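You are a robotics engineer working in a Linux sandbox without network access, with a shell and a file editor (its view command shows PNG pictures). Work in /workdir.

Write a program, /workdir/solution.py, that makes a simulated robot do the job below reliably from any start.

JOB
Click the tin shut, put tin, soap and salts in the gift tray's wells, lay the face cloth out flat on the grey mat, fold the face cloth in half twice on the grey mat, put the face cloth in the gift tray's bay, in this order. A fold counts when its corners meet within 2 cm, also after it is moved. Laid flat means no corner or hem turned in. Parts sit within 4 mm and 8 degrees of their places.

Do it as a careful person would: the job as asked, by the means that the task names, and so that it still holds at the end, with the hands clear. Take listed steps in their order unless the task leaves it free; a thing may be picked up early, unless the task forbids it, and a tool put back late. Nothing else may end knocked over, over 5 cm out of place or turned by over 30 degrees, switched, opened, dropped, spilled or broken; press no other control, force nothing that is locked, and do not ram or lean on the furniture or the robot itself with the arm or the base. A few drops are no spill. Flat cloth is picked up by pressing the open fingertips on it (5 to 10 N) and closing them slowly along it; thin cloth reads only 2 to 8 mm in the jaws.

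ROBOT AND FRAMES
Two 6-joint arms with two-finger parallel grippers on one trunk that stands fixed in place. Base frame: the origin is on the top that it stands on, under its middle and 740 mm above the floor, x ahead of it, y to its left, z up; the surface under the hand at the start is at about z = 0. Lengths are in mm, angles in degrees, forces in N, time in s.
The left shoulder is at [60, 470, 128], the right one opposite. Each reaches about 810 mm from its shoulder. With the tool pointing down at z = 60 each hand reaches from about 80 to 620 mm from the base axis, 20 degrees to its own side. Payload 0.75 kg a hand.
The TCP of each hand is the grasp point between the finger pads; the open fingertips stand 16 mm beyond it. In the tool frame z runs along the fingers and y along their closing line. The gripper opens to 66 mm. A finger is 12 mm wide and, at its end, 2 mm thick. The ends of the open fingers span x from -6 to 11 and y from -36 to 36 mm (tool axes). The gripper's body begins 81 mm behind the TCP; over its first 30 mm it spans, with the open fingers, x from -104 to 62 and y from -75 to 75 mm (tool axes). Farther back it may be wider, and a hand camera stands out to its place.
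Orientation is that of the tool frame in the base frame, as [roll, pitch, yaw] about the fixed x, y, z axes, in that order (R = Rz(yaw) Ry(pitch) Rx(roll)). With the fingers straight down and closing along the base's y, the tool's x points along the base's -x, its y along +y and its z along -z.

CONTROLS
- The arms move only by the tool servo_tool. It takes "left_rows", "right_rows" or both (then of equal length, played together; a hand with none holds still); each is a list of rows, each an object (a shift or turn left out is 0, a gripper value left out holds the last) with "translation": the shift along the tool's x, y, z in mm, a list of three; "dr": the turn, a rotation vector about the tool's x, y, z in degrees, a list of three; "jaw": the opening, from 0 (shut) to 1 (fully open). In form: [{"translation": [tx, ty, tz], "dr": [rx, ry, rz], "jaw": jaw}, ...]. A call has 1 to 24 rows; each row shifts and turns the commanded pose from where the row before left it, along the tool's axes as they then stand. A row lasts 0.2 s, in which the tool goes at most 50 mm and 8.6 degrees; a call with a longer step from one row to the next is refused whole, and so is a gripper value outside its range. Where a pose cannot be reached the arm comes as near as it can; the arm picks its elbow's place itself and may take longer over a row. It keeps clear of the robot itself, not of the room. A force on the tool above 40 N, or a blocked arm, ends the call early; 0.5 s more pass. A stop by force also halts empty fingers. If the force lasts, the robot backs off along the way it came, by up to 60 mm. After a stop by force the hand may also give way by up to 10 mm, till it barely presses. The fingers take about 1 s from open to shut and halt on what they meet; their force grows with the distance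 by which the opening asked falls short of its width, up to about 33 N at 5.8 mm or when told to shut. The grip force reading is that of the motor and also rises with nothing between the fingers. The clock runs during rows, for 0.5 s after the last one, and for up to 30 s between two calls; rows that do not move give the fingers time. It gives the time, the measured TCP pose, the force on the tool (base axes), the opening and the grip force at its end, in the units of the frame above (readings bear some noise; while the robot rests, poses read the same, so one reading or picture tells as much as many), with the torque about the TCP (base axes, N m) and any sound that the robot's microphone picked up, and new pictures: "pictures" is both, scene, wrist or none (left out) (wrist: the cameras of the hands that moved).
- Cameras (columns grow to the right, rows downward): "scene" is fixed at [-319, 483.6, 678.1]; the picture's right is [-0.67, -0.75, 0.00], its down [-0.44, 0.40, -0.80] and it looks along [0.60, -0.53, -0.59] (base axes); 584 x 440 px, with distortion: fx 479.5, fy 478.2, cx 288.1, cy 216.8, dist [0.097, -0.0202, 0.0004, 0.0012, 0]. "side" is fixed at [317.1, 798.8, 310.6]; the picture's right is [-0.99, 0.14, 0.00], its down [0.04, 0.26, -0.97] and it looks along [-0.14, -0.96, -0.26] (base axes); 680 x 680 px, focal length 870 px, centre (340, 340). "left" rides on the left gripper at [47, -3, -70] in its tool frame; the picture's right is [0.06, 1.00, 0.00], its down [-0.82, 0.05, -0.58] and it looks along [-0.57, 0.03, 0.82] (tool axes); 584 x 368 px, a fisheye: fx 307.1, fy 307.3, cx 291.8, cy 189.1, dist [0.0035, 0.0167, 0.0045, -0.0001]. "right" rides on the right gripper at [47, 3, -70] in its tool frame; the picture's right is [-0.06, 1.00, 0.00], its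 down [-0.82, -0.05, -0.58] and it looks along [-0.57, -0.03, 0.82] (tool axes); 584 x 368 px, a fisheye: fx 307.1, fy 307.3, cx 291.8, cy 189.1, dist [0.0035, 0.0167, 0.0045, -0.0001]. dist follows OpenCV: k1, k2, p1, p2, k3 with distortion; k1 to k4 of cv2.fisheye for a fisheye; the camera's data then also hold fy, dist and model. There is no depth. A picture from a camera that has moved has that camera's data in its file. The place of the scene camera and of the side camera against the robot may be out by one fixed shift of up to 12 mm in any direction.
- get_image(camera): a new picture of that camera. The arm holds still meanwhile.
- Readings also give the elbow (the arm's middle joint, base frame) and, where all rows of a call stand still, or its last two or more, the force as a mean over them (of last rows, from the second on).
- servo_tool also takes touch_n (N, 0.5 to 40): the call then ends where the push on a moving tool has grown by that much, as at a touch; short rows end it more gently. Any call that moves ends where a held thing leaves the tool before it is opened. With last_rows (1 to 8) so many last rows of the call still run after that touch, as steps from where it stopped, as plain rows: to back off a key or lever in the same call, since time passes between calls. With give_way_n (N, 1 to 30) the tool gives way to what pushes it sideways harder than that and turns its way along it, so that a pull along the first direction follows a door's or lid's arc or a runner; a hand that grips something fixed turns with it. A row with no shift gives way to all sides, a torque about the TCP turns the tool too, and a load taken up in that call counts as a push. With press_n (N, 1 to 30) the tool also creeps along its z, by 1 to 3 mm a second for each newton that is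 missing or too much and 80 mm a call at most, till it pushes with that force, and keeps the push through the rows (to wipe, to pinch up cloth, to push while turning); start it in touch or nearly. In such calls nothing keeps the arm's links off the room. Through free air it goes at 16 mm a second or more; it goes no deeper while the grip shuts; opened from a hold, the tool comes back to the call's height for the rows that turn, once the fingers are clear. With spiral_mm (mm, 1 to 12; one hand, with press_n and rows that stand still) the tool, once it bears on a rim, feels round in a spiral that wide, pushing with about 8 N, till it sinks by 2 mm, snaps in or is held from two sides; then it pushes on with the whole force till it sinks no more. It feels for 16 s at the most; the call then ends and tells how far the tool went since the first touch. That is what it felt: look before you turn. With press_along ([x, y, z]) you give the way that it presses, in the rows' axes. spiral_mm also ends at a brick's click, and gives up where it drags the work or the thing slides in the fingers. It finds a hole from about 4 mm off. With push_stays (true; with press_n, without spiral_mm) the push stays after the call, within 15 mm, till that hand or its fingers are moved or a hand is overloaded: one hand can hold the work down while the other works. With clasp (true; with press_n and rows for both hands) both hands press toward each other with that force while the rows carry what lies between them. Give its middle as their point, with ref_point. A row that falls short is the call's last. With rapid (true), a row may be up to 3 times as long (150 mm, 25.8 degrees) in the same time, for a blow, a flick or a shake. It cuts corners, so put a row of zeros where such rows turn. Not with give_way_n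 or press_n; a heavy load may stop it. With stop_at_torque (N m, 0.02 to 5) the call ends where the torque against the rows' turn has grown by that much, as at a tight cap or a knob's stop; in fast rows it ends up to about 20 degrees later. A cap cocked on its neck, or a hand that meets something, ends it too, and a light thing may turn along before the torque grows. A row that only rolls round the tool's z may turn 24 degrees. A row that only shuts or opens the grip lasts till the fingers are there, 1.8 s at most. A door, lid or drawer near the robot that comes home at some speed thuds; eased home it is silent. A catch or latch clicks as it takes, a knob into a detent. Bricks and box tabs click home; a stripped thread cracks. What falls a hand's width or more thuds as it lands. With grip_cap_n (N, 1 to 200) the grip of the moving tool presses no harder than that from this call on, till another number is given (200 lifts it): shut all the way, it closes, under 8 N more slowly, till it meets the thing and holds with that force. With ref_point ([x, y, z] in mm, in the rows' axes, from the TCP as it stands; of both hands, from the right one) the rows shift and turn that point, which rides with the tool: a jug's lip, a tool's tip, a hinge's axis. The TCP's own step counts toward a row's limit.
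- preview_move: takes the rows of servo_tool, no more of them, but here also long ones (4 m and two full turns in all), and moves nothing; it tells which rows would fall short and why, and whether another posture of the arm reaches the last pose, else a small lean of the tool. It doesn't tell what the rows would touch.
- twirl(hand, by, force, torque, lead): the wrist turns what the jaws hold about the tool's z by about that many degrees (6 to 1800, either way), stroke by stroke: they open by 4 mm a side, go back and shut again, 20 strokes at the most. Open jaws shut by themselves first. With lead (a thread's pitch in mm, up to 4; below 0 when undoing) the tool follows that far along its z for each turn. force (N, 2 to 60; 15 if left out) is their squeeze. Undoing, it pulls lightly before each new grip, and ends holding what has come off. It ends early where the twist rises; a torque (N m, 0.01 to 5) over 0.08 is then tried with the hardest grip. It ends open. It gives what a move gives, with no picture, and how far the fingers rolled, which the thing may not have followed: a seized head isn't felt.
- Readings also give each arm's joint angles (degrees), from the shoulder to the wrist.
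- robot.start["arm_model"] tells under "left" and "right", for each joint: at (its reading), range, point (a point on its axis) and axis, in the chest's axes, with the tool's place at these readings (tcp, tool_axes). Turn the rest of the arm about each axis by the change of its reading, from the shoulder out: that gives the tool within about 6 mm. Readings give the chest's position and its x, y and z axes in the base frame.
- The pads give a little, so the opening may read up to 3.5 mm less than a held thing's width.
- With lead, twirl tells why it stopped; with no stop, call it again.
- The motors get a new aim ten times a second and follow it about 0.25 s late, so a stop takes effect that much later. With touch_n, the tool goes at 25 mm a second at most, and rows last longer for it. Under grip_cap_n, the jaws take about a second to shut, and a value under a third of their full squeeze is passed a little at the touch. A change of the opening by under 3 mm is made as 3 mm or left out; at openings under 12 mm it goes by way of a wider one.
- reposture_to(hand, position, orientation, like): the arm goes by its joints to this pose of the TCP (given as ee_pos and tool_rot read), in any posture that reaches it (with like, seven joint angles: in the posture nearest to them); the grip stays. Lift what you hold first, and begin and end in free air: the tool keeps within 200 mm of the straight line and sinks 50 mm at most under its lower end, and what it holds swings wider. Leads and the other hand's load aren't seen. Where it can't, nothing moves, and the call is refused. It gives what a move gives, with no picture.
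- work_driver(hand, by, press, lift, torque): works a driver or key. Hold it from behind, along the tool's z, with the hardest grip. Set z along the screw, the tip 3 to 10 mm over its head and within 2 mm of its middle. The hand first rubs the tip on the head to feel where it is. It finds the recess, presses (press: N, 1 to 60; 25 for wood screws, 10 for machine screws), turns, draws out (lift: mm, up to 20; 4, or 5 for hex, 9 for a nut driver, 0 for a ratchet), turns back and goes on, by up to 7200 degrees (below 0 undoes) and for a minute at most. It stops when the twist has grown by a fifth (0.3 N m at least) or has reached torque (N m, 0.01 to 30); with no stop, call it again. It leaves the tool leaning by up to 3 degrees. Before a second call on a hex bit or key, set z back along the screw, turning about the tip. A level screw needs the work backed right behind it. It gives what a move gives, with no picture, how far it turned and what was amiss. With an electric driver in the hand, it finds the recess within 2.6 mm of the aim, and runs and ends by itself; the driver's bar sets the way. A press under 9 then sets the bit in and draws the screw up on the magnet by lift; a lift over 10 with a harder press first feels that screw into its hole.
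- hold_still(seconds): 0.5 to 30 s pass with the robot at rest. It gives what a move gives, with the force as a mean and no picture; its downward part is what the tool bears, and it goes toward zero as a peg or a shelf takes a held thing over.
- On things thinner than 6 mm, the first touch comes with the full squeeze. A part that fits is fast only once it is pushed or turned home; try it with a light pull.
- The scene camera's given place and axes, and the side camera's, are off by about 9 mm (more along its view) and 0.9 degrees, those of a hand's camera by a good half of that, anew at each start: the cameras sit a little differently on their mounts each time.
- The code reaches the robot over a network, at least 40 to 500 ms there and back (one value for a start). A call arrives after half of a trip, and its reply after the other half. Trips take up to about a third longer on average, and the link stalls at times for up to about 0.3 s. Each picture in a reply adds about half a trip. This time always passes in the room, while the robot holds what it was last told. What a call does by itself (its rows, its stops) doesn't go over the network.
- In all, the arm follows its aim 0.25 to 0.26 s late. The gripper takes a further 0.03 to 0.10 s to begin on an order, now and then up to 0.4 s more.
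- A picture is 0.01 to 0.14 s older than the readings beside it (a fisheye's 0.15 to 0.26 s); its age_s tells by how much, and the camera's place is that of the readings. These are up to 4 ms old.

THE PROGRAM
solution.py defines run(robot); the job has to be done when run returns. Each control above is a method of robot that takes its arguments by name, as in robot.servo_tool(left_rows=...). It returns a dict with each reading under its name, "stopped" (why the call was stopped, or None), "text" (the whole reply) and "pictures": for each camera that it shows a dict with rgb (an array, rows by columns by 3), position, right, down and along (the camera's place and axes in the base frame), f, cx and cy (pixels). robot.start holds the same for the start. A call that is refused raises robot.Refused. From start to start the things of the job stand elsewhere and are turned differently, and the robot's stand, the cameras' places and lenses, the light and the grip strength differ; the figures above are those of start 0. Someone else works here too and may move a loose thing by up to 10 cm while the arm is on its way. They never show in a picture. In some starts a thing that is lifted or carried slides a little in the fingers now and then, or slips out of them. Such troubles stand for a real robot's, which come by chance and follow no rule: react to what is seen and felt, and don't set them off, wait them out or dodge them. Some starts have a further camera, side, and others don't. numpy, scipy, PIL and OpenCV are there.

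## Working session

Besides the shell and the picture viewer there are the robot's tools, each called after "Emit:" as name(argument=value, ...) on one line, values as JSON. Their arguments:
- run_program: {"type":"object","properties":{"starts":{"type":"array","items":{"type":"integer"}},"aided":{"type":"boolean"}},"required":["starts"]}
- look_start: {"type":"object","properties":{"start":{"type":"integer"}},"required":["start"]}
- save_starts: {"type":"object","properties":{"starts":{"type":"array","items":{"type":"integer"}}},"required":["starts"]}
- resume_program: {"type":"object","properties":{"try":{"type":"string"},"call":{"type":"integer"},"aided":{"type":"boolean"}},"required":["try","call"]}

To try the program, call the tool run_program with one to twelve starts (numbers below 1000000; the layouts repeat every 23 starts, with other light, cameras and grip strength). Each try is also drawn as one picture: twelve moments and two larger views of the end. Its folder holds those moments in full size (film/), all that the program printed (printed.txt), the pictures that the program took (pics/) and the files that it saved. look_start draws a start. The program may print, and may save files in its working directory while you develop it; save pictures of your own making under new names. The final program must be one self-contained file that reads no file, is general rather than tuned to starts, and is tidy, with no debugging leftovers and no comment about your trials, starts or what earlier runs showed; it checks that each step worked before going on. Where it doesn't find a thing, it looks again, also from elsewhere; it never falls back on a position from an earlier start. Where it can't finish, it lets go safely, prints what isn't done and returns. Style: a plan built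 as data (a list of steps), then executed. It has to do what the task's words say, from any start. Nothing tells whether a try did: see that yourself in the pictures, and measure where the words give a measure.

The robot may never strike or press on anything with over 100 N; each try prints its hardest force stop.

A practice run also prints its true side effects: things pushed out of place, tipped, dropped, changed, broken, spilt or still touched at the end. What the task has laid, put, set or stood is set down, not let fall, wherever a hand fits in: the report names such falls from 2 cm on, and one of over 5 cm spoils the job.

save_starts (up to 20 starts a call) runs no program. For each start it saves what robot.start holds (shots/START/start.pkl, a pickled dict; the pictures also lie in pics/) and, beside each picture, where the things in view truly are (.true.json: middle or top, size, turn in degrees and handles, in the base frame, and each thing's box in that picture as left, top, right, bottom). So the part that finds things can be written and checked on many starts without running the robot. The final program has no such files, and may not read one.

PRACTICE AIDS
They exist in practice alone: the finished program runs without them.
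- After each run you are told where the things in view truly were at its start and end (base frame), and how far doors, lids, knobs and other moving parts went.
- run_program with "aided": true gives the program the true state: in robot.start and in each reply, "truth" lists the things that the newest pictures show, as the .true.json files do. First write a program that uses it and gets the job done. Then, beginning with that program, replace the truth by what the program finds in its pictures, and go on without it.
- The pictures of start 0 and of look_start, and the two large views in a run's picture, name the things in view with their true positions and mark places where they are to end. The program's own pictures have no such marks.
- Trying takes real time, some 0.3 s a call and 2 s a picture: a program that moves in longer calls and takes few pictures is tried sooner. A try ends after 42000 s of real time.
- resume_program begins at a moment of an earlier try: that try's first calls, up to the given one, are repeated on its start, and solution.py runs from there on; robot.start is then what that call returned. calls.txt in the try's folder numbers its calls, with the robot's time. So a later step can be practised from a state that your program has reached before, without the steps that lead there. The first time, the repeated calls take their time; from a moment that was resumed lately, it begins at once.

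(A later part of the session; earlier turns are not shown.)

Emit:
run_program(starts=[1,3,8,11,14,15,17,19], aided=true)

```text
start 1: the program ran to its end; ended at 76 s after 26 calls; force stops 0; side effects: none; picture: runs/004_start1/film.png
truly, at the start (base frame, mm): scrub tin middle [242.0, 87.0, 23.0], turned 88.0 degrees; soap bar middle [340.0, 181.0, 20.0], turned 80.0 degrees; bath salt tube middle [244.0, 187.0, 37.0], turned 88.0 degrees; tin lid middle [339.0, 85.0, 12.0], turned 88.0 degrees; face cloth middle [306.0, -437.0, 22.0], its own corners [[272.0, -508.0, 3.0], [355.0, -454.0, 3.0], [352.0, -302.0, 3.0], [209.0, -481.0, 4.0]], 33% lying open; grey mat top [185.0, -110.0, 0.0], turned 90.0 degrees; gift tray's bay top [297.0, 135.0, 6.0], turned 88.0 degrees; gift tray middle [256.0, 136.0, 12.0], turned 88.0 degrees; cotton bud pot middle [675.0, -380.0, 48.0], turned -75.0 degrees
truly, at the end (base frame, mm): scrub tin middle [242.0, 87.0, 23.0], turned 88.0 degrees; soap bar middle [340.0, 181.0, 20.0], turned 80.0 degrees; bath salt tube middle [244.0, 187.0, 37.0], turned 88.0 degrees; tin lid middle [339.0, 85.0, 12.0], turned 88.0 degrees; face cloth middle [306.0, -437.0, 22.0], its own corners [[272.0, -508.0, 3.0], [355.0, -454.0, 3.0], [352.0, -302.0, 3.0], [209.0, -481.0, 4.0]], 33% lying open; grey mat top [185.0, -110.0, 0.0], turned 90.0 degrees; gift tray's bay top [297.0, 135.0, 6.0], turned 88.0 degrees; gift tray middle [256.0, 136.0, 12.0], turned 88.0 degrees
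#1 t2.3 w3 L [263.6 379.1 244.7] F[ 5. -2.  3.] g66.0/0 R [ 263.6 -419.4  245.1] F[5. 3. 3.] g66.0/0  
#2 t5.7 w10 R [ 298.4 -420.7  263.3] F[-5.  1. -4.] g66.0/0 ['right'] 
#3 t9.0 w16 R [ 250.6 -444.2  238.8] F[6. 2. 2.] g66.0/0 ['right'] 
#4 t12.4 w21 R [ 302.2 -453.6  243.7] F[-2. -0. -2.] g66.0/0 ['right'] 
skip right 0 -15 420 [ 156.2 -193.1  311.1   70.9   -4.9  -14.2]
skip right 60 -25 400 [ 205.2 -133.4  301.7  130.9   16.4  -18.9]
#5 t17.2 w29 R [ 179.8 -117.   333.6] F[-1. -5. -4.] g66.0/0 ['right'] 
#6 t18.9 w33 R [250.6 -55.8 197.9] F[-4. -9. -3.] g66.0/0 ['right'] 
#7 t24.4 w40 R [ 161.4 -102.6  268.1] F[2. 6. 0.] g66.0/0  
#8 t26.2 w44 R [ 141.9 -115.4  284.9] F[ 1.  5. -1.] g66.0/0 ['right'] 
#9 t29.8 w53 R [ 185.8 -113.8  312.8] F[3. 6. 4.] g66.0/0 ['right'] 
#10 t32.5 w59 R [107.6 -84.1 153.6] F[-1. -7. -1.] g66.0/0 ['right'] 
skip right -100 -10 350 [162.8  58.7 236.5 -30.6  -8.6   5.1]
#11 t35.8 w65 R [ 181.6 -141.6  204.1] F[2. 7. 2.] g66.0/0 ['right'] 
#12 t37.4 w68 R [223.5 -50.6 146.2] F[-1. -4.  0.] g66.0/0 ['right'] 
#13 t40.1 w73 R [ 258.4 -419.2  241.6] F[ 1.  0. -4.] g30.0/0 ['right'] 
skip left 0 -15 420 [183.1 274.4 311.1 -57.8  -8.   12.7]
#14 t42.8 w79 L [209.5 190.7 335.1] F[-4.  4. -6.] g66.0/0 ['left'] 
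#15 t45.8 w86 L [298.  119.2 269.6] F[ 0. -1.  3.] g66.0/0 ['left'] 
#16 t49.3 w91 L [229.1 128.1 166.3] F[-1.  1.  1.] g66.0/0 ['left'] 
#17 t52.8 w97 L [291.2 196.3 117.8] F[ 6. -6.  0.] g66.0/0 ['left'] 
#18 t56.6 w102 L [364.6 131.4 205.5] F[-6.  7. -4.] g66.0/0 ['left'] 
#19 t58.3 w108 L [293.1 136.8 293.7] F[ 3. -8.  5.] g66.0/0 ['left'] 
#20 t60.0 w111 L [215.6  35.7 293.5] F[-1.  7. -3.] g66.0/0 ['left'] 
#21 t63.5 w117 L [325.3 121.3 205.7] F[-6.  7. -4.] g66.0/0 ['left'] 
#22 t66.1 w122 L [143.6  83.8 142. ] F[ 2. -8.  1.] g66.0/0 ['left'] 
#23 t67.4 w125 L [145.7  75.4 229.2] F[-1.  7. -4.] g66.0/0 ['left'] 
#24 t69.7 w130 L [241.5 -41.6  86.9] F[-2.  5.  2.] g66.0/0 ['left'] 
#25 t73.2 w137 L [283.9  -0.3  85.5] F[-4.  8. -1.] g66.0/0 ['left'] 
#26 t76.2 w143 L [260.1 379.9 241.7] F[ 2. -0. -4.] g15.2/0 ['left']

start 3: the program ran to its end; ended at 79 s after 28 calls; force stops 0; side effects: none; picture: runs/004_start3/film.png
truly, at the start (base frame, mm): scrub tin middle [267.0, 243.0, 23.0], turned -96.0 degrees; soap bar middle [164.0, 155.0, 20.0], turned -104.0 degrees; bath salt tube middle [259.0, 143.0, 37.0], turned -96.0 degrees; tin lid middle [170.0, 250.0, 12.0], turned -96.0 degrees; face cloth middle [283.0, -552.0, 21.0], its own corners [[271.0, -627.0, 5.0], [336.0, -551.0, 3.0], [284.0, -411.0, 3.0], [194.0, -623.0, 4.0]], 34% lying open; grey mat top [185.0, -210.0, 0.0], turned 90.0 degrees; gift tray's bay top [209.0, 198.0, 6.0], turned -96.0 degrees; gift tray middle [250.0, 194.0, 12.0], turned -96.0 degrees
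truly, at the end (base frame, mm): scrub tin middle [267.0, 243.0, 23.0], turned -96.0 degrees; soap bar middle [164.0, 155.0, 20.0], turned -104.0 degrees; bath salt tube middle [259.0, 143.0, 37.0], turned -96.0 degrees; tin lid middle [170.0, 250.0, 12.0], turned -96.0 degrees; face cloth middle [283.0, -552.0, 21.0], its own corners [[271.0, -627.0, 5.0], [336.0, -551.0, 3.0], [284.0, -411.0, 3.0], [194.0, -623.0, 4.0]], 34% lying open; grey mat top [185.0, -210.0, 0.0], turned 90.0 degrees; gift tray's bay top [209.0, 198.0, 6.0], turned -96.0 degrees; gift tray middle [250.0, 194.0, 12.0], turned -96.0 degrees
#1 t2.4 w4 L [262.8 380.6 244.8] F[ 5. -4.  3.] g65.9/0 R [ 262.7 -418.7  245.9] F[5. 1. 4.] g65.9/0  
#2 t6.4 w10 R [ 284.1 -534.3  262. ] F[-3.  3. -4.] g65.9/0 ['right'] 
#3 t9.6 w16 R [ 230.6 -532.5  237.1] F[ 5. -3.  2.] g65.9/0 ['right'] 
#4 t12.8 w21 R [ 272.1 -564.1  242.5] F[-5. -0. -2.] g65.9/0 ['right'] 
skip right 0 -15 420 [ 146.9 -289.3  311.1   64.3   -6.5  -13.5]
#5 t15.6 w27 R [ 196.7 -231.1  315.2] F[-1. -6. -5.] g65.9/0 ['right'] 
#6 t19.2 w33 R [ 179.9 -212.6  335.9] F[1. 5. 5.] g65.9/0 ['right'] 
#7 t20.8 w36 R [ 256.2 -163.9  198. ] F[-3. -5. -2.] g65.9/0 ['right'] 
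#8 t26.3 w45 R [ 161.9 -202.8  270.3] F[ 0.  1. -4.] g65.9/0  
#9 t28.0 w49 R [ 142.2 -213.1  286.4] F[ 1.  2. -3.] g65.9/0 ['right'] 
#10 t31.4 w61 R [ 185.7 -216.   315.5] F[2. 2. 3.] g65.9/0 ['right'] 
#11 t34.0 w65 R [ 112.1 -173.8  156.5] F[-0. -0.  1.] g65.9/0 ['right'] 
#12 t36.0 w70 R [122.5  31.4 250.5] F[ -3. -14.  -7.] g65.9/0 ['right'] 
#13 t39.6 w77 R [ 150.5 -165.8  204.9] F[2. 7. 3.] g65.9/0 ['right'] 
#14 t41.4 w83 R [167.9  -0.3 145.3] F[-0. -8. -1.] g65.9/0 ['right'] 
#15 t44.4 w92 R [ 261.  -422.2  241.5] F[-0.  1. -4.] g30.0/0 ['right'] 
skip left 0 -15 420 [183.1 274.5 311.1 -57.8  -8.   12.7]
#16 t47.0 w98 L [207.9 193.3 333.5] F[-5.  5. -5.] g65.9/0 ['left'] 
#17 t49.6 w104 L [209.8 181.5 265.5] F[ 4. -3.  3.] g65.9/0 ['left'] 
#18 t53.0 w112 L [141.4 198.8 164.6] F[ 0. -0.  4.] g65.9/0 ['left'] 
#19 t56.4 w119 L [209.9 259.5 119.4] F[ 5. -5.  1.] g65.9/0 ['left'] 
#20 t60.0 w127 L [274.3 187.4 203.7] F[-3.  6. -4.] g65.9/0 ['left'] 
#21 t61.6 w132 L [204.  201.3 296.3] F[ 1. -6.  5.] g65.9/0 ['left'] 
#22 t63.4 w136 L [174.4  21.  294.7] F[-0.  8. -5.] g65.9/0 ['left'] 
#23 t66.8 w144 L [290.4  94.5 204.9] F[-5.  8. -5.] g65.9/0 ['left'] 
#24 t69.1 w150 L [149.3 -15.5 151.2] F[ 0. -2.  3.] g65.9/0 ['left'] 
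#25 t70.3 w156 L [151.9 -25.3 230. ] F[-2. 12. -6.] g65.9/0 ['left'] 
#26 t72.5 w165 L [ 239.9 -140.2   83.2] F[-3.  9. -1.] g65.9/0 ['left'] 
#27 t75.9 w172 L [ 284.  -101.8   84.7] F[-2.  3.  0.] g65.9/0 ['left'] 
#28 t79.1 w177 L [262.8 377.8 243.3] F[ 2. -2. -0.] g14.9/0 ['left']

start 8: the program ran to its end; ended at 92 s after 28 calls; force stops 0; side effects: none; picture: runs/004_start8/film.png
truly, at the start (base frame, mm): scrub tin middle [213.0, 35.0, 23.0], turned 41.0 degrees; soap bar middle [349.0, 29.0, 20.0], turned 33.0 degrees; bath salt tube middle [287.0, 103.0, 37.0], turned 41.0 degrees; tin lid middle [279.0, -36.0, 12.0], turned 41.0 degrees; face cloth middle [294.0, -450.0, 21.0], its own corners [[263.0, -521.0, 5.0], [346.0, -465.0, 3.0], [330.0, -313.0, 3.0], [199.0, -499.0, 6.0]], 34% lying open; grey mat top [185.0, -160.0, 0.0], turned 90.0 degrees; gift tray's bay top [286.0, 28.0, 6.0], turned 41.0 degrees
truly, at the end (base frame, mm): scrub tin middle [213.0, 35.0, 23.0], turned 41.0 degrees; soap bar middle [349.0, 29.0, 20.0], turned 33.0 degrees; bath salt tube middle [287.0, 103.0, 37.0], turned 41.0 degrees; tin lid middle [279.0, -36.0, 12.0], turned 41.0 degrees; face cloth middle [294.0, -450.0, 21.0], its own corners [[263.0, -521.0, 5.0], [346.0, -465.0, 3.0], [330.0, -313.0, 3.0], [199.0, -499.0, 6.0]], 34% lying open; grey mat top [185.0, -160.0, 0.0], turned 90.0 degrees; gift tray's bay top [286.0, 28.0, 6.0], turned 41.0 degrees; gift tray middle [259.0, 59.0, 12.0], turned 41.0 degrees
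#1 t1.8 w3 L [264.4 379.  245.5] F[ 5. -2.  3.] g65.9/0 R [ 263.5 -418.1  246.3] F[4. 2. 4.] g65.9/0  
#2 t5.6 w14 R [ 288.  -433.5  264.4] F[-5.  1. -4.] g65.9/0 ['right'] 
#3 t9.4 w22 R [ 237.4 -455.   239. ] F[4. 1. 2.] g65.9/0 ['right'] 
#4 t13.2 w34 R [ 289.4 -466.5  244. ] F[-4. -2. -2.] g65.9/0 ['right'] 
skip right 0 -15 420 [ 152.1 -241.6  311.1   68.1   -5.6  -13.9]
#5 t16.2 w43 R [ 197.8 -179.   312.7] F[-2. -6. -5.] g65.9/0 ['right'] 
#6 t20.4 w51 R [ 179.7 -161.   332. ] F[1. 6. 5.] g65.9/0 ['right'] 
#7 t22.6 w58 R [ 253.9 -107.3  196.5] F[-4. -7. -3.] g65.9/0 ['right'] 
#8 t28.6 w73 R [ 160.8 -153.2  267.9] F[ 1.  4. -3.] g65.9/0  
#9 t30.7 w78 R [ 140.9 -164.8  285.4] F[3. 4. 1.] g65.9/0 ['right'] 
#10 t34.7 w87 R [ 185.4 -163.5  312.5] F[3. 5. 4.] g65.9/0 ['right'] 
#11 t37.9 w97 R [ 108.5 -130.8  154. ] F[-1. -4. -1.] g65.9/0 ['right'] 
#12 t40.1 w101 R [161.2 -21.1 247.6] F[-2. -9. -5.] g65.9/0 ['right'] 
#13 t44.3 w111 R [ 168.6 -217.9  206. ] F[0. 6. 3.] g65.9/0 ['right'] 
#14 t46.2 w116 R [ 204.1 -150.9  150. ] F[ 0. -0.  3.] g65.9/0 ['right'] 
#15 t49.2 w122 R [ 260.8 -419.3  246. ] F[-3. -0. -4.] g30.0/0 ['right'] 
skip left 0 -15 420 [183.1 274.4 311.1 -57.8  -8.   12.7]
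#16 t52.4 w133 L [208.4 189.4 331.5] F[-5.  4. -6.] g65.9/0 ['left'] 
#17 t55.4 w143 L [285.4  12.7 260.7] F[-5.  9. -4.] g65.9/0 ['left'] 
#18 t59.4 w151 L [220.6  30.9 160.9] F[ 1. -1.  3.] g65.9/0 ['left'] 
#19 t63.4 w159 L [290.8  91.8 110.4] F[ 6. -9.  1.] g65.9/0 ['left'] 
#20 t67.6 w167 L [354.1  14.3 200.1] F[-8. 13. -6.] g65.9/0 ['left'] 
#21 t69.8 w172 L [281.1  26.2 283.4] F[  4. -12.   5.] g65.9/0 ['left'] 
#22 t71.8 w177 L [211.  -43.2 284.8] F[-2. 10. -4.] g65.9/0 ['left'] 
#23 t75.8 w185 L [327.6  35.9 200.5] F[-8. 12. -5.] g65.9/0 ['left'] 
#24 t78.8 w191 L [148.1  34.3 133.7] F[ 2. -9. -0.] g65.9/0 ['left'] 
#25 t80.8 w195 L [150.1  22.9 222. ] F[-2. 10. -4.] g65.9/0 ['left'] 
#26 t83.5 w200 L [246.7 -90.4  81.5] F[ 1. -0.  3.] g65.9/0 ['left'] 
#27 t87.5 w207 L [286.4 -49.2  78.9] F[-4. 10. -1.] g65.9/0 ['left'] 
#28 t91.1 w212 L [261.8 377.1 242. ] F[ 3. -2. -1.] g15.3/0 ['left']

start 11: the program ran to its end; ended at 88 s after 28 calls; force stops 0; side effects: none; picture: runs/004_start11/film.png
truly, at the start (base frame, mm): scrub tin middle [231.0, 211.0, 23.0], turned -39.0 degrees; soap bar middle [249.0, 76.0, 20.0], turned -47.0 degrees; bath salt tube middle [311.0, 150.0, 37.0], turned -39.0 degrees; tin lid middle [172.0, 134.0, 12.0], turned -39.0 degrees; face cloth middle [285.0, -480.0, 23.0], its own corners [[284.0, -554.0, 6.0], [335.0, -471.0, 3.0], [251.0, -342.0, 3.0], [225.0, -564.0, 4.0]], 31% lying open; grey mat top [185.0, -210.0, 0.0], turned 90.0 degrees; gift tray's bay top [237.0, 138.0, 6.0], turned -39.0 degrees; gift tray middle [263.0, 170.0, 12.0], turned -39.0 degrees
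truly, at the end (base frame, mm): scrub tin middle [231.0, 211.0, 23.0], turned -39.0 degrees; soap bar middle [249.0, 76.0, 20.0], turned -47.0 degrees; bath salt tube middle [311.0, 150.0, 37.0], turned -39.0 degrees; tin lid middle [172.0, 134.0, 12.0], turned -39.0 degrees; face cloth middle [285.0, -480.0, 23.0], its own corners [[284.0, -554.0, 6.0], [335.0, -471.0, 3.0], [251.0, -342.0, 3.0], [225.0, -564.0, 4.0]], 31% lying open; grey mat top [185.0, -210.0, 0.0], turned 90.0 degrees; gift tray's bay top [237.0, 138.0, 6.0], turned -39.0 degrees; gift tray middle [263.0, 170.0, 12.0], turned -39.0 degrees
#1 t2.8 w4 L [263.5 379.3 245.5] F[ 5. -2.  2.] g65.9/0 R [ 262.1 -418.8  246.6] F[4. 1. 5.] g65.9/0  
#2 t6.6 w11 R [ 280.9 -462.8  263.6] F[-3.  2. -4.] g65.9/0 ['right'] 
#3 t10.2 w17 R [ 229.2 -477.5  238.1] F[ 5. -0.  1.] g65.9/0 ['right'] 
#4 t13.8 w23 R [ 277.8 -494.7  243.7] F[-3. -1. -1.] g65.9/0 ['right'] 
skip right 0 -15 420 [ 146.9 -289.3  311.1   64.3   -6.5  -13.5]
#5 t16.5 w28 R [ 196.6 -228.1  313.8] F[-1. -6. -5.] g65.9/0 ['right'] 
#6 t20.5 w34 R [ 179.9 -212.1  335.6] F[1. 4. 4.] g65.9/0 ['right'] 
#7 t22.4 w38 R [ 254.6 -163.4  198.3] F[-2. -5. -4.] g65.9/0 ['right'] 
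#8 t28.2 w46 R [ 161.6 -201.8  271. ] F[ 0.  0. -5.] g65.9/0  
#9 t30.2 w50 R [ 141.6 -212.1  287.4] F[ 2.  2. -3.] g65.9/0 ['right'] 
#10 t33.9 w57 R [ 185.5 -215.6  315. ] F[2. 4. 5.] g65.9/0 ['right'] 
#11 t36.9 w65 R [ 112.  -174.   157.6] F[-0.  0.  2.] g65.9/0 ['right'] 
#12 t39.1 w68 R [137.3   4.3 250.3] F[ -2. -12.  -7.] g65.9/0 ['right'] 
#13 t43.2 w76 R [ 156.9 -191.9  206.8] F[2. 6. 4.] g65.9/0 ['right'] 
#14 t45.3 w80 R [184.4 -56.1 144.5] F[-1. -5. -0.] g65.9/0 ['right'] 
#15 t48.2 w85 R [ 260.1 -419.3  241.9] F[-0.  1. -4.] g29.9/0 ['right'] 
skip left 0 -15 420 [183.1 274.4 311.1 -57.8  -8.   12.7]
#16 t51.3 w92 L [209.2 191.9 335.8] F[-5.  5. -5.] g65.9/0 ['left'] 
#17 t54.3 w97 L [237.8 120.9 263.8] F[ 4. -6.  4.] g65.9/0 ['left'] 
#18 t58.1 w104 L [168.6 139.5 167.6] F[ 1. -0.  2.] g65.9/0 ['left'] 
#19 t61.8 w111 L [238.4 200.  119.5] F[ 4. -6.  0.] g65.9/0 ['left'] 
#20 t65.8 w117 L [303.4 126.7 205.9] F[-2.  7. -3.] g65.9/0 ['left'] 
#21 t67.8 w121 L [231.1 140.8 294.7] F[ 2. -7.  4.] g65.9/0 ['left'] 
#22 t69.8 w125 L [185.5 -11.4 294.7] F[-1.  8. -5.] g65.9/0 ['left'] 
#23 t73.5 w132 L [303.3  65.5 206.5] F[-5.  7. -5.] g65.9/0 ['left'] 
#24 t76.3 w138 L [149.3 -15.8 140.2] F[  2. -10.   1.] g65.9/0 ['left'] 
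#25 t77.8 w141 L [152.1 -25.2 232.2] F[-3. 11. -5.] g65.9/0 ['left'] 
#26 t80.4 w148 L [ 241.9 -140.6   85.6] F[-4. 11.  1.] g65.9/0 ['left'] 
#27 t84.1 w155 L [ 284.4 -101.3   86.8] F[-4. 12. -1.] g65.9/0 ['left'] 
#28 t87.8 w162 L [262.2 379.9 244.3] F[ 2.  0. -1.] g14.8/0 ['left']

start 14: the program ran to its end; ended at 79 s after 26 calls; force stops 0; side effects: none; picture: runs/004_start14/film.png
truly, at the start (base frame, mm): scrub tin middle [348.0, 163.0, 23.0], turned 146.0 degrees; soap bar middle [319.0, 296.0, 20.0], turned 138.0 degrees; bath salt tube middle [264.0, 217.0, 37.0], turned 146.0 degrees; tin lid middle [400.0, 245.0, 12.0], turned 146.0 degrees; face cloth middle [315.0, -392.0, 22.0], its own corners [[303.0, -464.0, 8.0], [368.0, -389.0, 3.0], [295.0, -252.0, 3.0], [242.0, -471.0, 4.0]], 33% lying open; grey mat top [185.0, -110.0, 0.0], turned 90.0 degrees; gift tray's bay top [336.0, 235.0, 6.0], turned 146.0 degrees; gift tray middle [313.0, 201.0, 12.0], turned 146.0 degrees
truly, at the end (base frame, mm): scrub tin middle [348.0, 163.0, 23.0], turned 146.0 degrees; soap bar middle [319.0, 296.0, 20.0], turned 138.0 degrees; bath salt tube middle [264.0, 217.0, 37.0], turned 146.0 degrees; tin lid middle [400.0, 245.0, 12.0], turned 146.0 degrees; face cloth middle [315.0, -392.0, 22.0], its own corners [[303.0, -464.0, 8.0], [368.0, -389.0, 3.0], [295.0, -252.0, 3.0], [242.0, -471.0, 4.0]], 33% lying open; grey mat top [185.0, -110.0, 0.0], turned 90.0 degrees; gift tray's bay top [336.0, 235.0, 6.0], turned 146.0 degrees; gift tray middle [313.0, 201.0, 12.0], turned 146.0 degrees
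#1 t2.3 w5 L [262.5 379.8 245.1] F[ 5. -2.  2.] g66.0/0 R [ 263.8 -420.6  245.8] F[3. 1. 2.] g66.0/0  
#2 t5.4 w16 R [ 305.2 -378.   264.4] F[-5.  1. -4.] g66.0/0 ['right'] 
#3 t8.8 w25 R [ 261.1 -408.   238.4] F[5. 2. 2.] g66.0/0 ['right'] 
#4 t12.3 w31 R [ 313.8 -408.4  244.3] F[-5. -2. -2.] g66.0/0 ['right'] 
skip right 0 -15 420 [ 156.1 -193.1  311.1   70.8   -4.9  -14.2]
skip right 60 -25 400 [ 205.2 -133.4  301.7  130.8   16.3  -18.9]
#5 t16.9 w40 R [ 179.1 -117.   334.9] F[-0. -5. -4.] g66.0/0 ['right'] 
#6 t18.7 w46 R [249.8 -55.6 199.1] F[-3. -8. -3.] g66.0/0 ['right'] 
#7 t24.4 w57 R [ 161.1 -103.8  269. ] F[ 2.  4. -2.] g66.0/0  
#8 t26.3 w66 R [ 142.9 -116.   287.5] F[ 4. 10.  4.] g66.0/0 ['right'] 
#9 t29.9 w78 R [ 186.8 -114.8  313. ] F[4. 6. 4.] g66.0/0 ['right'] 
#10 t32.8 w84 R [107.4 -84.7 156.1] F[ 0. -5. -1.] g66.0/0 ['right'] 
skip right -100 -10 350 [182.4 108.8 236.5 -30.6  -8.6   5.1]
#11 t36.2 w90 R [201.9 -94.8 199.2] F[ 1.  4. -2.] g66.0/0 ['right'] 
#12 t38.0 w93 R [262.5  47.8 146.2] F[-4. -8. -1.] g66.0/0 ['right'] 
#13 t41.4 w99 R [ 260.9 -420.1  243.3] F[-0.  0. -4.] g30.0/0 ['right'] 
skip left 0 -15 420 [183.1 274.4 311.1 -57.8  -8.   12.7]
#14 t44.2 w105 L [209.5 190.8 336.3] F[-3.  5. -5.] g66.0/0 ['left'] 
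#15 t47.7 w111 L [342.2 218.  263.2] F[ 6. -3.  4.] g66.0/0 ['left'] 
#16 t51.3 w118 L [272.5 211.3 166.7] F[1. 1. 1.] g66.0/0 ['left'] 
#17 t54.9 w130 L [315.1 292.7 119.3] F[ 4. -3.  0.] g66.0/0 ['left'] 
#18 t58.8 w138 L [403.1 248.3 205.7] F[-6.  4. -3.] g66.0/0 ['left'] 
#19 t60.6 w145 L [331.5 236.2 293.5] F[ 4. -5.  3.] g66.0/0 ['left'] 
#20 t62.6 w152 L [233.2  83.5 293.3] F[-2.  5. -1.] g66.0/0 ['left'] 
#21 t66.2 w160 L [335.5 177.9 205.5] F[-5.  5. -3.] g66.0/0 ['left'] 
#22 t68.7 w168 L [143.9  83.2 142.1] F[ 2. -6.  1.] g66.0/0 ['left'] 
#23 t70.1 w172 L [145.6  73.8 230.6] F[-1.  6. -4.] g66.0/0 ['left'] 
#24 t72.5 w180 L [241.8 -41.8  87.9] F[-1.  2.  2.] g66.0/0 ['left'] 
#25 t76.2 w190 L [284.5  -1.7  86.8] F[-2.  4.  0.] g66.0/0 ['left'] 
#26 t79.3 w198 L [262.1 379.1 241.6] F[ 1. -0. -4.] g15.3/0 ['left']

start 15: the program ran to its end; ended at 80 s after 27 calls; force stops 0; side effects: none; picture: runs/004_start15/film.png
truly, at the start (base frame, mm): scrub tin middle [225.0, 52.0, 23.0], turned 45.0 degrees; soap bar middle [361.0, 55.0, 20.0], turned 37.0 degrees; bath salt tube middle [295.0, 124.0, 37.0], turned 45.0 degrees; tin lid middle [295.0, -15.0, 12.0], turned 45.0 degrees; face cloth middle [323.0, -411.0, 21.0], its own corners [[309.0, -487.0, 7.0], [379.0, -418.0, 3.0], [335.0, -269.0, 3.0], [246.0, -479.0, 4.0]], 34% lying open; grey mat top [185.0, -110.0, 0.0], turned 90.0 degrees; gift tray's bay top [298.0, 50.0, 6.0], turned 45.0 degrees; gift tray middle [269.0, 79.0, 12.0], turned 45.0 degrees; cotton bud pot middle [675.0, -380.0, 48.0], turned -75.0 degrees; jar candle middle [665.0, -500.0, 45.0], turned -100.0 degrees
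truly, at the end (base frame, mm): scrub tin middle [225.0, 52.0, 23.0], turned 45.0 degrees; soap bar middle [361.0, 55.0, 20.0], turned 37.0 degrees; bath salt tube middle [295.0, 124.0, 37.0], turned 45.0 degrees; tin lid middle [295.0, -15.0, 12.0], turned 45.0 degrees; face cloth middle [323.0, -411.0, 21.0], its own corners [[309.0, -487.0, 7.0], [379.0, -418.0, 3.0], [335.0, -269.0, 3.0], [246.0, -479.0, 4.0]], 34% lying open; grey mat top [185.0, -110.0, 0.0], turned 90.0 degrees; gift tray's bay top [298.0, 50.0, 6.0], turned 45.0 degrees; gift tray middle [269.0, 79.0, 12.0], turned 45.0 degrees
#1 t2.5 w8 L [263.6 379.4 246.2] F[ 6. -3.  3.] g66.0/0 R [ 264.2 -417.6  246.1] F[5. 1. 2.] g66.0/0  
#2 t5.9 w21 R [ 314.7 -395.1  264.8] F[-5. -0. -5.] g66.0/0 ['right'] 
#3 t9.3 w26 R [ 268.7 -423.7  238.4] F[6. 1. 3.] g66.0/0 ['right'] 
#4 t12.7 w33 R [ 321.1 -427.7  245.3] F[-4. -2. -2.] g66.0/0 ['right'] 
skip right 0 -15 420 [ 156.2 -193.1  311.1   70.9   -4.9  -14.2]
skip right 60 -25 400 [ 205.2 -133.3  301.7  130.9   16.4  -18.9]
#5 t17.5 w44 R [ 179.1 -116.4  332.1] F[-0. -5. -4.] g66.0/0 ['right'] 
#6 t19.3 w48 R [248.8 -53.5 196.2] F[-5. -8. -4.] g66.0/0 ['right'] 
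#7 t24.9 w56 R [ 161.3 -103.3  266.3] F[ 0.  2. -4.] g66.0/0  
#8 t26.8 w60 R [ 142.9 -115.2  284.6] F[3. 8. 2.] g66.0/0 ['right'] 
#9 t30.4 w65 R [ 186.4 -113.6  310.9] F[3. 5. 4.] g66.0/0 ['right'] 
#10 t33.2 w70 R [108.7 -85.  152.3] F[-0. -6. -2.] g66.0/0 ['right'] 
#11 t35.0 w74 R [169.9  16.3 248.9] F[ -4. -12.  -7.] g66.0/0 ['right'] 
#12 t38.8 w81 R [ 176.6 -183.2  204.9] F[2. 7. 2.] g66.0/0 ['right'] 
#13 t40.4 w84 R [ 215.5 -129.7  147.9] F[-1. -0.  3.] g66.0/0 ['right'] 
#14 t43.0 w89 R [ 259.8 -418.8  242.9] F[-1.  0. -4.] g30.0/0 ['right'] 
skip left 0 -15 420 [183.1 274.4 311.1 -57.8  -8.   12.7]
#15 t45.8 w93 L [208.8 191.4 334.8] F[-4.  5. -6.] g66.0/0 ['left'] 
#16 t48.6 w98 L [296.4  37.1 266.7] F[-5.  7. -3.] g66.0/0 ['left'] 
#17 t52.2 w104 L [230.2  50.8 167.3] F[0. 1. 1.] g66.0/0 ['left'] 
#18 t55.8 w111 L [298.8 112.8 115.7] F[ 6. -9.  1.] g66.0/0 ['left'] 
#19 t59.6 w118 L [364.7  39.7 206.6] F[-7. 10. -5.] g66.0/0 ['left'] 
#20 t61.4 w122 L [293.1  52.1 290. ] F[  5. -11.   4.] g66.0/0 ['left'] 
#21 t63.0 w125 L [214.8  -5.3 294.9] F[-2.  9. -3.] g66.0/0 ['left'] 
#22 t66.6 w132 L [328.3  75.9 206.3] F[-6.  8. -6.] g66.0/0 ['left'] 
#23 t69.2 w137 L [143.9  84.  142.3] F[ 2. -8. -0.] g66.0/0 ['left'] 
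#24 t70.6 w140 L [145.7  75.7 230.6] F[-1.  7. -5.] g66.0/0 ['left'] 
#25 t73.0 w145 L [242.  -42.3  89.1] F[-1.  2.  2.] g66.0/0 ['left'] 
#26 t76.8 w153 L [283.1  -1.6  86.7] F[-4.  8. -1.] g66.0/0 ['left'] 
#27 t79.8 w163 L [260.2 378.4 241.4] F[ 1. -1. -5.] g15.1/0 ['left']

start 17: the program ran to its end; ended at 84 s after 28 calls; force stops 0; side effects: none; picture: runs/004_start17/film.png
truly, at the start (base frame, mm): scrub tin middle [308.0, 34.0, 23.0], turned 135.0 degrees; soap bar middle [306.0, 170.0, 20.0], turned 127.0 degrees; bath salt tube middle [236.0, 104.0, 37.0], turned 135.0 degrees; tin lid middle [375.0, 104.0, 12.0], turned 135.0 degrees; face cloth middle [287.0, -554.0, 23.0], its own corners [[284.0, -629.0, 5.0], [332.0, -543.0, 3.0], [251.0, -418.0, 3.0], [218.0, -635.0, 4.0]], 31% lying open; grey mat top [185.0, -210.0, 0.0], turned 90.0 degrees; gift tray's bay top [310.0, 107.0, 6.0], turned 135.0 degrees; gift tray middle [281.0, 78.0, 12.0], turned 135.0 degrees; cotton bud pot middle [675.0, -480.0, 48.0], turned -75.0 degrees; jar candle middle [665.0, -600.0, 45.0], turned -100.0 degrees
truly, at the end (base frame, mm): scrub tin middle [308.0, 34.0, 23.0], turned 135.0 degrees; soap bar middle [306.0, 170.0, 20.0], turned 127.0 degrees; bath salt tube middle [236.0, 104.0, 37.0], turned 135.0 degrees; tin lid middle [375.0, 104.0, 12.0], turned 135.0 degrees; face cloth middle [287.0, -554.0, 23.0], its own corners [[284.0, -629.0, 5.0], [332.0, -543.0, 3.0], [251.0, -418.0, 3.0], [218.0, -635.0, 4.0]], 31% lying open; grey mat top [185.0, -210.0, 0.0], turned 90.0 degrees; gift tray's bay top [310.0, 107.0, 6.0], turned 135.0 degrees; gift tray middle [281.0, 78.0, 12.0], turned 135.0 degrees
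#1 t2.7 w4 L [260.3 379.2 245.2] F[ 4. -3.  2.] g65.9/0 R [ 265.  -418.7  246. ] F[5. 2. 4.] g65.9/0  
#2 t6.8 w12 R [ 288.4 -535.7  263.2] F[-3.  3. -5.] g65.9/0 ['right'] 
#3 t10.2 w18 R [ 234.3 -534.2  238.7] F[ 5. -3.  2.] g65.9/0 ['right'] 
#4 t13.5 w23 R [ 276.5 -565.3  243.1] F[-4.  0. -2.] g65.9/0 ['right'] 
skip right 0 -15 420 [ 146.9 -289.3  311.1   64.3   -6.5  -13.5]
#5 t16.5 w29 R [ 195.2 -229.2  312.9] F[-1. -6. -6.] g65.9/0 ['right'] 
#6 t20.3 w37 R [ 180.2 -210.6  333.9] F[2. 5. 6.] g65.9/0 ['right'] 
#7 t22.1 w42 R [ 255.4 -164.6  193.5] F[-4. -6. -4.] g65.9/0 ['right'] 
#8 t27.7 w50 R [ 163.5 -201.3  268.1] F[ 0.  0. -2.] g65.9/0  
#9 t29.6 w53 R [ 141.8 -212.5  285.2] F[ 0. -0. -5.] g65.9/0 ['right'] 
#10 t33.1 w60 R [ 186.  -214.7  313.9] F[2. 3. 5.] g65.9/0 ['right'] 
#11 t35.9 w65 R [ 112.4 -174.5  156.2] F[-1.  0.  2.] g65.9/0 ['right'] 
#12 t37.9 w69 R [174.6  -5.4 246.6] F[ -4. -12.  -6.] g65.9/0 ['right'] 
#13 t41.7 w76 R [ 179.8 -201.2  204.7] F[3. 7. 3.] g65.9/0 ['right'] 
#14 t43.5 w80 R [230.8 -79.2 141.8] F[-3. -7. -1.] g65.9/0 ['right'] 
#15 t46.2 w86 R [ 259.1 -417.9  243.4] F[-0.  1. -5.] g30.0/0 ['right'] 
skip left 0 -15 420 [183.1 274.5 311.1 -57.8  -8.   12.7]
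#16 t49.0 w91 L [208.8 194.8 335.2] F[-4.  5. -6.] g65.9/0 ['left'] 
#17 t52.0 w97 L [310.   92.6 271.3] F[ 0. -0.  2.] g65.9/0 ['left'] 
#18 t55.6 w103 L [241.8 101.3 169.4] F[ 0. -0.  3.] g65.9/0 ['left'] 
#19 t59.2 w110 L [304.5 168.  117.7] F[ 6. -7.  1.] g65.9/0 ['left'] 
#20 t63.0 w120 L [377.5 104.5 206.9] F[-5.  6. -3.] g65.9/0 ['left'] 
#21 t64.8 w124 L [305.  108.9 294.8] F[ 4. -9.  5.] g65.9/0 ['left'] 
#22 t66.6 w128 L [223.6 -31.  296.2] F[-2. 10. -6.] g65.9/0 ['left'] 
#23 t70.2 w136 L [335.1  54.1 205.2] F[-5.  7. -3.] g65.9/0 ['left'] 
#24 t72.8 w141 L [148.1 -16.9 138.1] F[  3. -11.   1.] g65.9/0 ['left'] 
#25 t74.2 w145 L [151.1 -26.2 231.9] F[-4. 12. -6.] g65.9/0 ['left'] 
#26 t76.5 w151 L [ 244.4 -142.9   90.4] F[-0.  2.  4.] g65.9/0 ['left'] 
#27 t80.1 w159 L [ 284.4 -101.3   87. ] F[-6. 13. -1.] g65.9/0 ['left'] 
#28 t83.5 w168 L [260.4 378.4 243.4] F[ 2. -1. -3.] g14.6/0 ['left']

start 19: the program ran to its end; ended at 80 s after 27 calls; force stops 0; side effects: none; picture: runs/004_start19/film.png
truly, at the start (base frame, mm): scrub tin middle [145.0, 180.0, 23.0], turned 111.0 degrees; soap bar middle [197.0, 306.0, 20.0], turned 103.0 degrees; bath salt tube middle [107.0, 272.0, 37.0], turned 111.0 degrees; tin lid middle [235.0, 217.0, 12.0], turned 111.0 degrees; face cloth middle [306.0, -510.0, 22.0], its own corners [[281.0, -579.0, 7.0], [360.0, -519.0, 3.0], [319.0, -368.0, 3.0], [214.0, -569.0, 4.0]], 33% lying open; grey mat top [135.0, -160.0, 0.0], turned 90.0 degrees; gift tray's bay top [176.0, 246.0, 6.0], turned 111.0 degrees; gift tray middle [138.0, 231.0, 12.0], turned 111.0 degrees
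truly, at the end (base frame, mm): scrub tin middle [145.0, 180.0, 23.0], turned 111.0 degrees; soap bar middle [197.0, 306.0, 20.0], turned 103.0 degrees; bath salt tube middle [107.0, 272.0, 37.0], turned 111.0 degrees; tin lid middle [235.0, 217.0, 12.0], turned 111.0 degrees; face cloth middle [306.0, -510.0, 22.0], its own corners [[281.0, -579.0, 7.0], [360.0, -519.0, 3.0], [319.0, -368.0, 3.0], [214.0, -569.0, 4.0]], 33% lying open; grey mat top [135.0, -160.0, 0.0], turned 90.0 degrees; gift tray's bay top [176.0, 246.0, 6.0], turned 111.0 degrees; gift tray middle [138.0, 231.0, 12.0], turned 111.0 degrees; cotton bud pot middle [625.0, -430.0, 48.0], turned -75.0 degrees; jar candle middle [615.0, -550.0, 45.0], turned -100.0 degrees
#1 t2.5 w4 L [262.9 378.8 244.5] F[ 4. -2.  2.] g66.0/0 R [ 262.6 -418.4  246.1] F[5. 1. 3.] g66.0/0  
#2 t6.3 w11 R [ 303.  -492.6  262.3] F[-4.  3. -4.] g66.0/0 ['right'] 
#3 t9.6 w17 R [ 250.6 -501.1  237.1] F[ 6. -2.  2.] g66.0/0 ['right'] 
#4 t13.1 w22 R [ 297.6 -523.7  243.3] F[-5. -0. -3.] g66.0/0 ['right'] 
skip right 0 -15 420 [ 114.4 -245.5  311.1   76.4   -3.5  -14.6]
#5 t16.0 w28 R [ 148.1 -176.6  315. ] F[-0. -7. -6.] g66.0/0 ['right'] 
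#6 t19.7 w34 R [ 128.6 -163.4  335.6] F[1. 6. 5.] g66.0/0 ['right'] 
#7 t21.4 w37 R [ 192.5 -100.6  198. ] F[-2. -7. -2.] g66.0/0 ['right'] 
#8 t26.9 w45 R [ 110.3 -157.7  270.3] F[-0. -0. -5.] g66.0/0  
#9 t28.7 w49 R [  91.9 -171.7  287.2] F[ 1.  1. -3.] g66.0/0 ['right'] 
#10 t32.2 w54 R [ 137.  -164.6  315. ] F[3. 5. 4.] g66.0/0 ['right'] 
#11 t35.0 w59 R [  56.  -141.7  157.2] F[ 0. -1.  1.] g66.0/0 ['right'] 
skip right -100 -10 350 [ 70.4  74.8 236.5 -20.5  -9.4   3.5]
#12 t38.5 w70 R [ 123.6 -122.6  199.5] F[ 0.  2. -2.] g66.0/0 ['right'] 
#13 t40.4 w77 R [145.   45.8 144. ] F[-2. -8. -1.] g66.0/0 ['right'] 
#14 t43.7 w83 R [ 261.1 -420.2  242.5] F[-1. -0. -4.] g30.0/0 ['right'] 
skip left 0 -15 420 [183.1 274.4 311.1 -57.8  -8.   12.7]
#15 t46.4 w88 L [209.8 190.4 336.1] F[-4.  4. -6.] g66.0/0 ['left'] 
#16 t48.9 w92 L [175.3 230.3 266.3] F[ 4. -3.  3.] g66.0/0 ['left'] 
#17 t52.4 w105 L [106.9 249.4 164.9] F[ 1. -1.  3.] g66.0/0 ['left'] 
#18 t55.9 w118 L [178.5 306.6 120.3] F[ 2. -4.  2.] g66.0/0 ['left'] 
#19 t59.6 w125 L [240.7 233.1 204.1] F[-2.  4. -3.] g66.0/0 ['left'] 
#20 t61.3 w128 L [169.2 251.  292.2] F[ 0. -3. -1.] g66.0/0 ['left'] 
#21 t63.2 w133 L [133.9  70.5 291.9] F[ 1.  6. -3.] g66.0/0 ['left'] 
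#22 t66.8 w140 L [254.5 137.  207.3] F[-4.  6. -3.] g66.0/0 ['left'] 
#23 t69.3 w146 L [112.7  37.5 150.5] F[0. 1. 3.] g66.0/0 ['left'] 
#24 t70.6 w149 L [113.8  26.2 230.9] F[-0.  7. -4.] g66.0/0 ['left'] 
#25 t72.9 w155 L [192.8 -92.2  87.3] F[-2.  6.  2.] g66.0/0 ['left'] 
#26 t76.4 w162 L [233.9 -50.6  76.1] F[-0.  1. -4.] g66.0/0 ['left'] 
#27 t79.5 w171 L [260.4 376.2 242.5] F[ 1. -0. -4.] g15.6/0 ['left']
```

```bash
cd /workdir; for d in runs/00[4-9]* runs/01*; do echo $d; grep -E "skip|reach|stopp" $d/printed.txt | cut -c1-200; tail -1 $d/printed.txt | cut -c1-100; done
```

```text
runs/004_start1
skip right 0 -15 420 [ 156.2 -193.1  311.1   70.9   -4.9  -14.2]
skip right 60 -25 400 [ 205.2 -133.4  301.7  130.9   16.4  -18.9]
skip right -100 -10 350 [162.8  58.7 236.5 -30.6  -8.6   5.1]
skip left 0 -15 420 [183.1 274.4 311.1 -57.8  -8.   12.7]
#26 t76.2 w143 L [260.1 379.9 241.7] F[ 2. -0. -4.] g15.2/0 ['left'] 
runs/004_start11
skip right 0 -15 420 [ 146.9 -289.3  311.1   64.3   -6.5  -13.5]
skip left 0 -15 420 [183.1 274.4 311.1 -57.8  -8.   12.7]
#28 t87.8 w162 L [262.2 379.9 244.3] F[ 2.  0. -1.] g14.8/0 ['left'] 
runs/004_start14
skip right 0 -15 420 [ 156.1 -193.1  311.1   70.8   -4.9  -14.2]
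skip right 60 -25 400 [ 205.2 -133.4  301.7  130.8   16.3  -18.9]
skip right -100 -10 350 [182.4 108.8 236.5 -30.6  -8.6   5.1]
skip left 0 -15 420 [183.1 274.4 311.1 -57.8  -8.   12.7]
#26 t79.3 w198 L [262.1 379.1 241.6] F[ 1. -0. -4.] g15.3/0 ['left'] 
runs/004_start15
skip right 0 -15 420 [ 156.2 -193.1  311.1   70.9   -4.9  -14.2]
skip right 60 -25 400 [ 205.2 -133.3  301.7  130.9   16.4  -18.9]
skip left 0 -15 420 [183.1 274.4 311.1 -57.8  -8.   12.7]
#27 t79.8 w163 L [260.2 378.4 241.4] F[ 1. -1. -5.] g15.1/0 ['left'] 
runs/004_start17
skip right 0 -15 420 [ 146.9 -289.3  311.1   64.3   -6.5  -13.5]
skip left 0 -15 420 [183.1 274.5 311.1 -57.8  -8.   12.7]
#28 t83.5 w168 L [260.4 378.4 243.4] F[ 2. -1. -3.] g14.6/0 ['left'] 
runs/004_start19
skip right 0 -15 420 [ 114.4 -245.5  311.1   76.4   -3.5  -14.6]
skip right -100 -10 350 [ 70.4  74.8 236.5 -20.5  -9.4   3.5]
skip left 0 -15 420 [183.1 274.4 311.1 -57.8  -8.   12.7]
#27 t79.5 w171 L [260.4 376.2 242.5] F[ 1. -0. -4.] g15.6/0 ['left'] 
runs/004_start3
skip right 0 -15 420 [ 146.9 -289.3  311.1   64.3   -6.5  -13.5]
skip left 0 -15 420 [183.1 274.5 311.1 -57.8  -8.   12.7]
#28 t79.1 w177 L [262.8 377.8 243.3] F[ 2. -2. -0.] g14.9/0 ['left'] 
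runs/004_start8
skip right 0 -15 420 [ 152.1 -241.6  311.1   68.1   -5.6  -13.9]
skip left 0 -15 420 [183.1 274.4 311.1 -57.8  -8.   12.7]
#28 t91.1 w212 L [261.8 377.1 242. ] F[ 3. -2. -1.] g15.3/0 ['left'] 
runs/01*grep: runs/01*/printed.txt: No such file or directory
tail: cannot open 'runs/01*/printed.txt' for reading: No such file or directory
```

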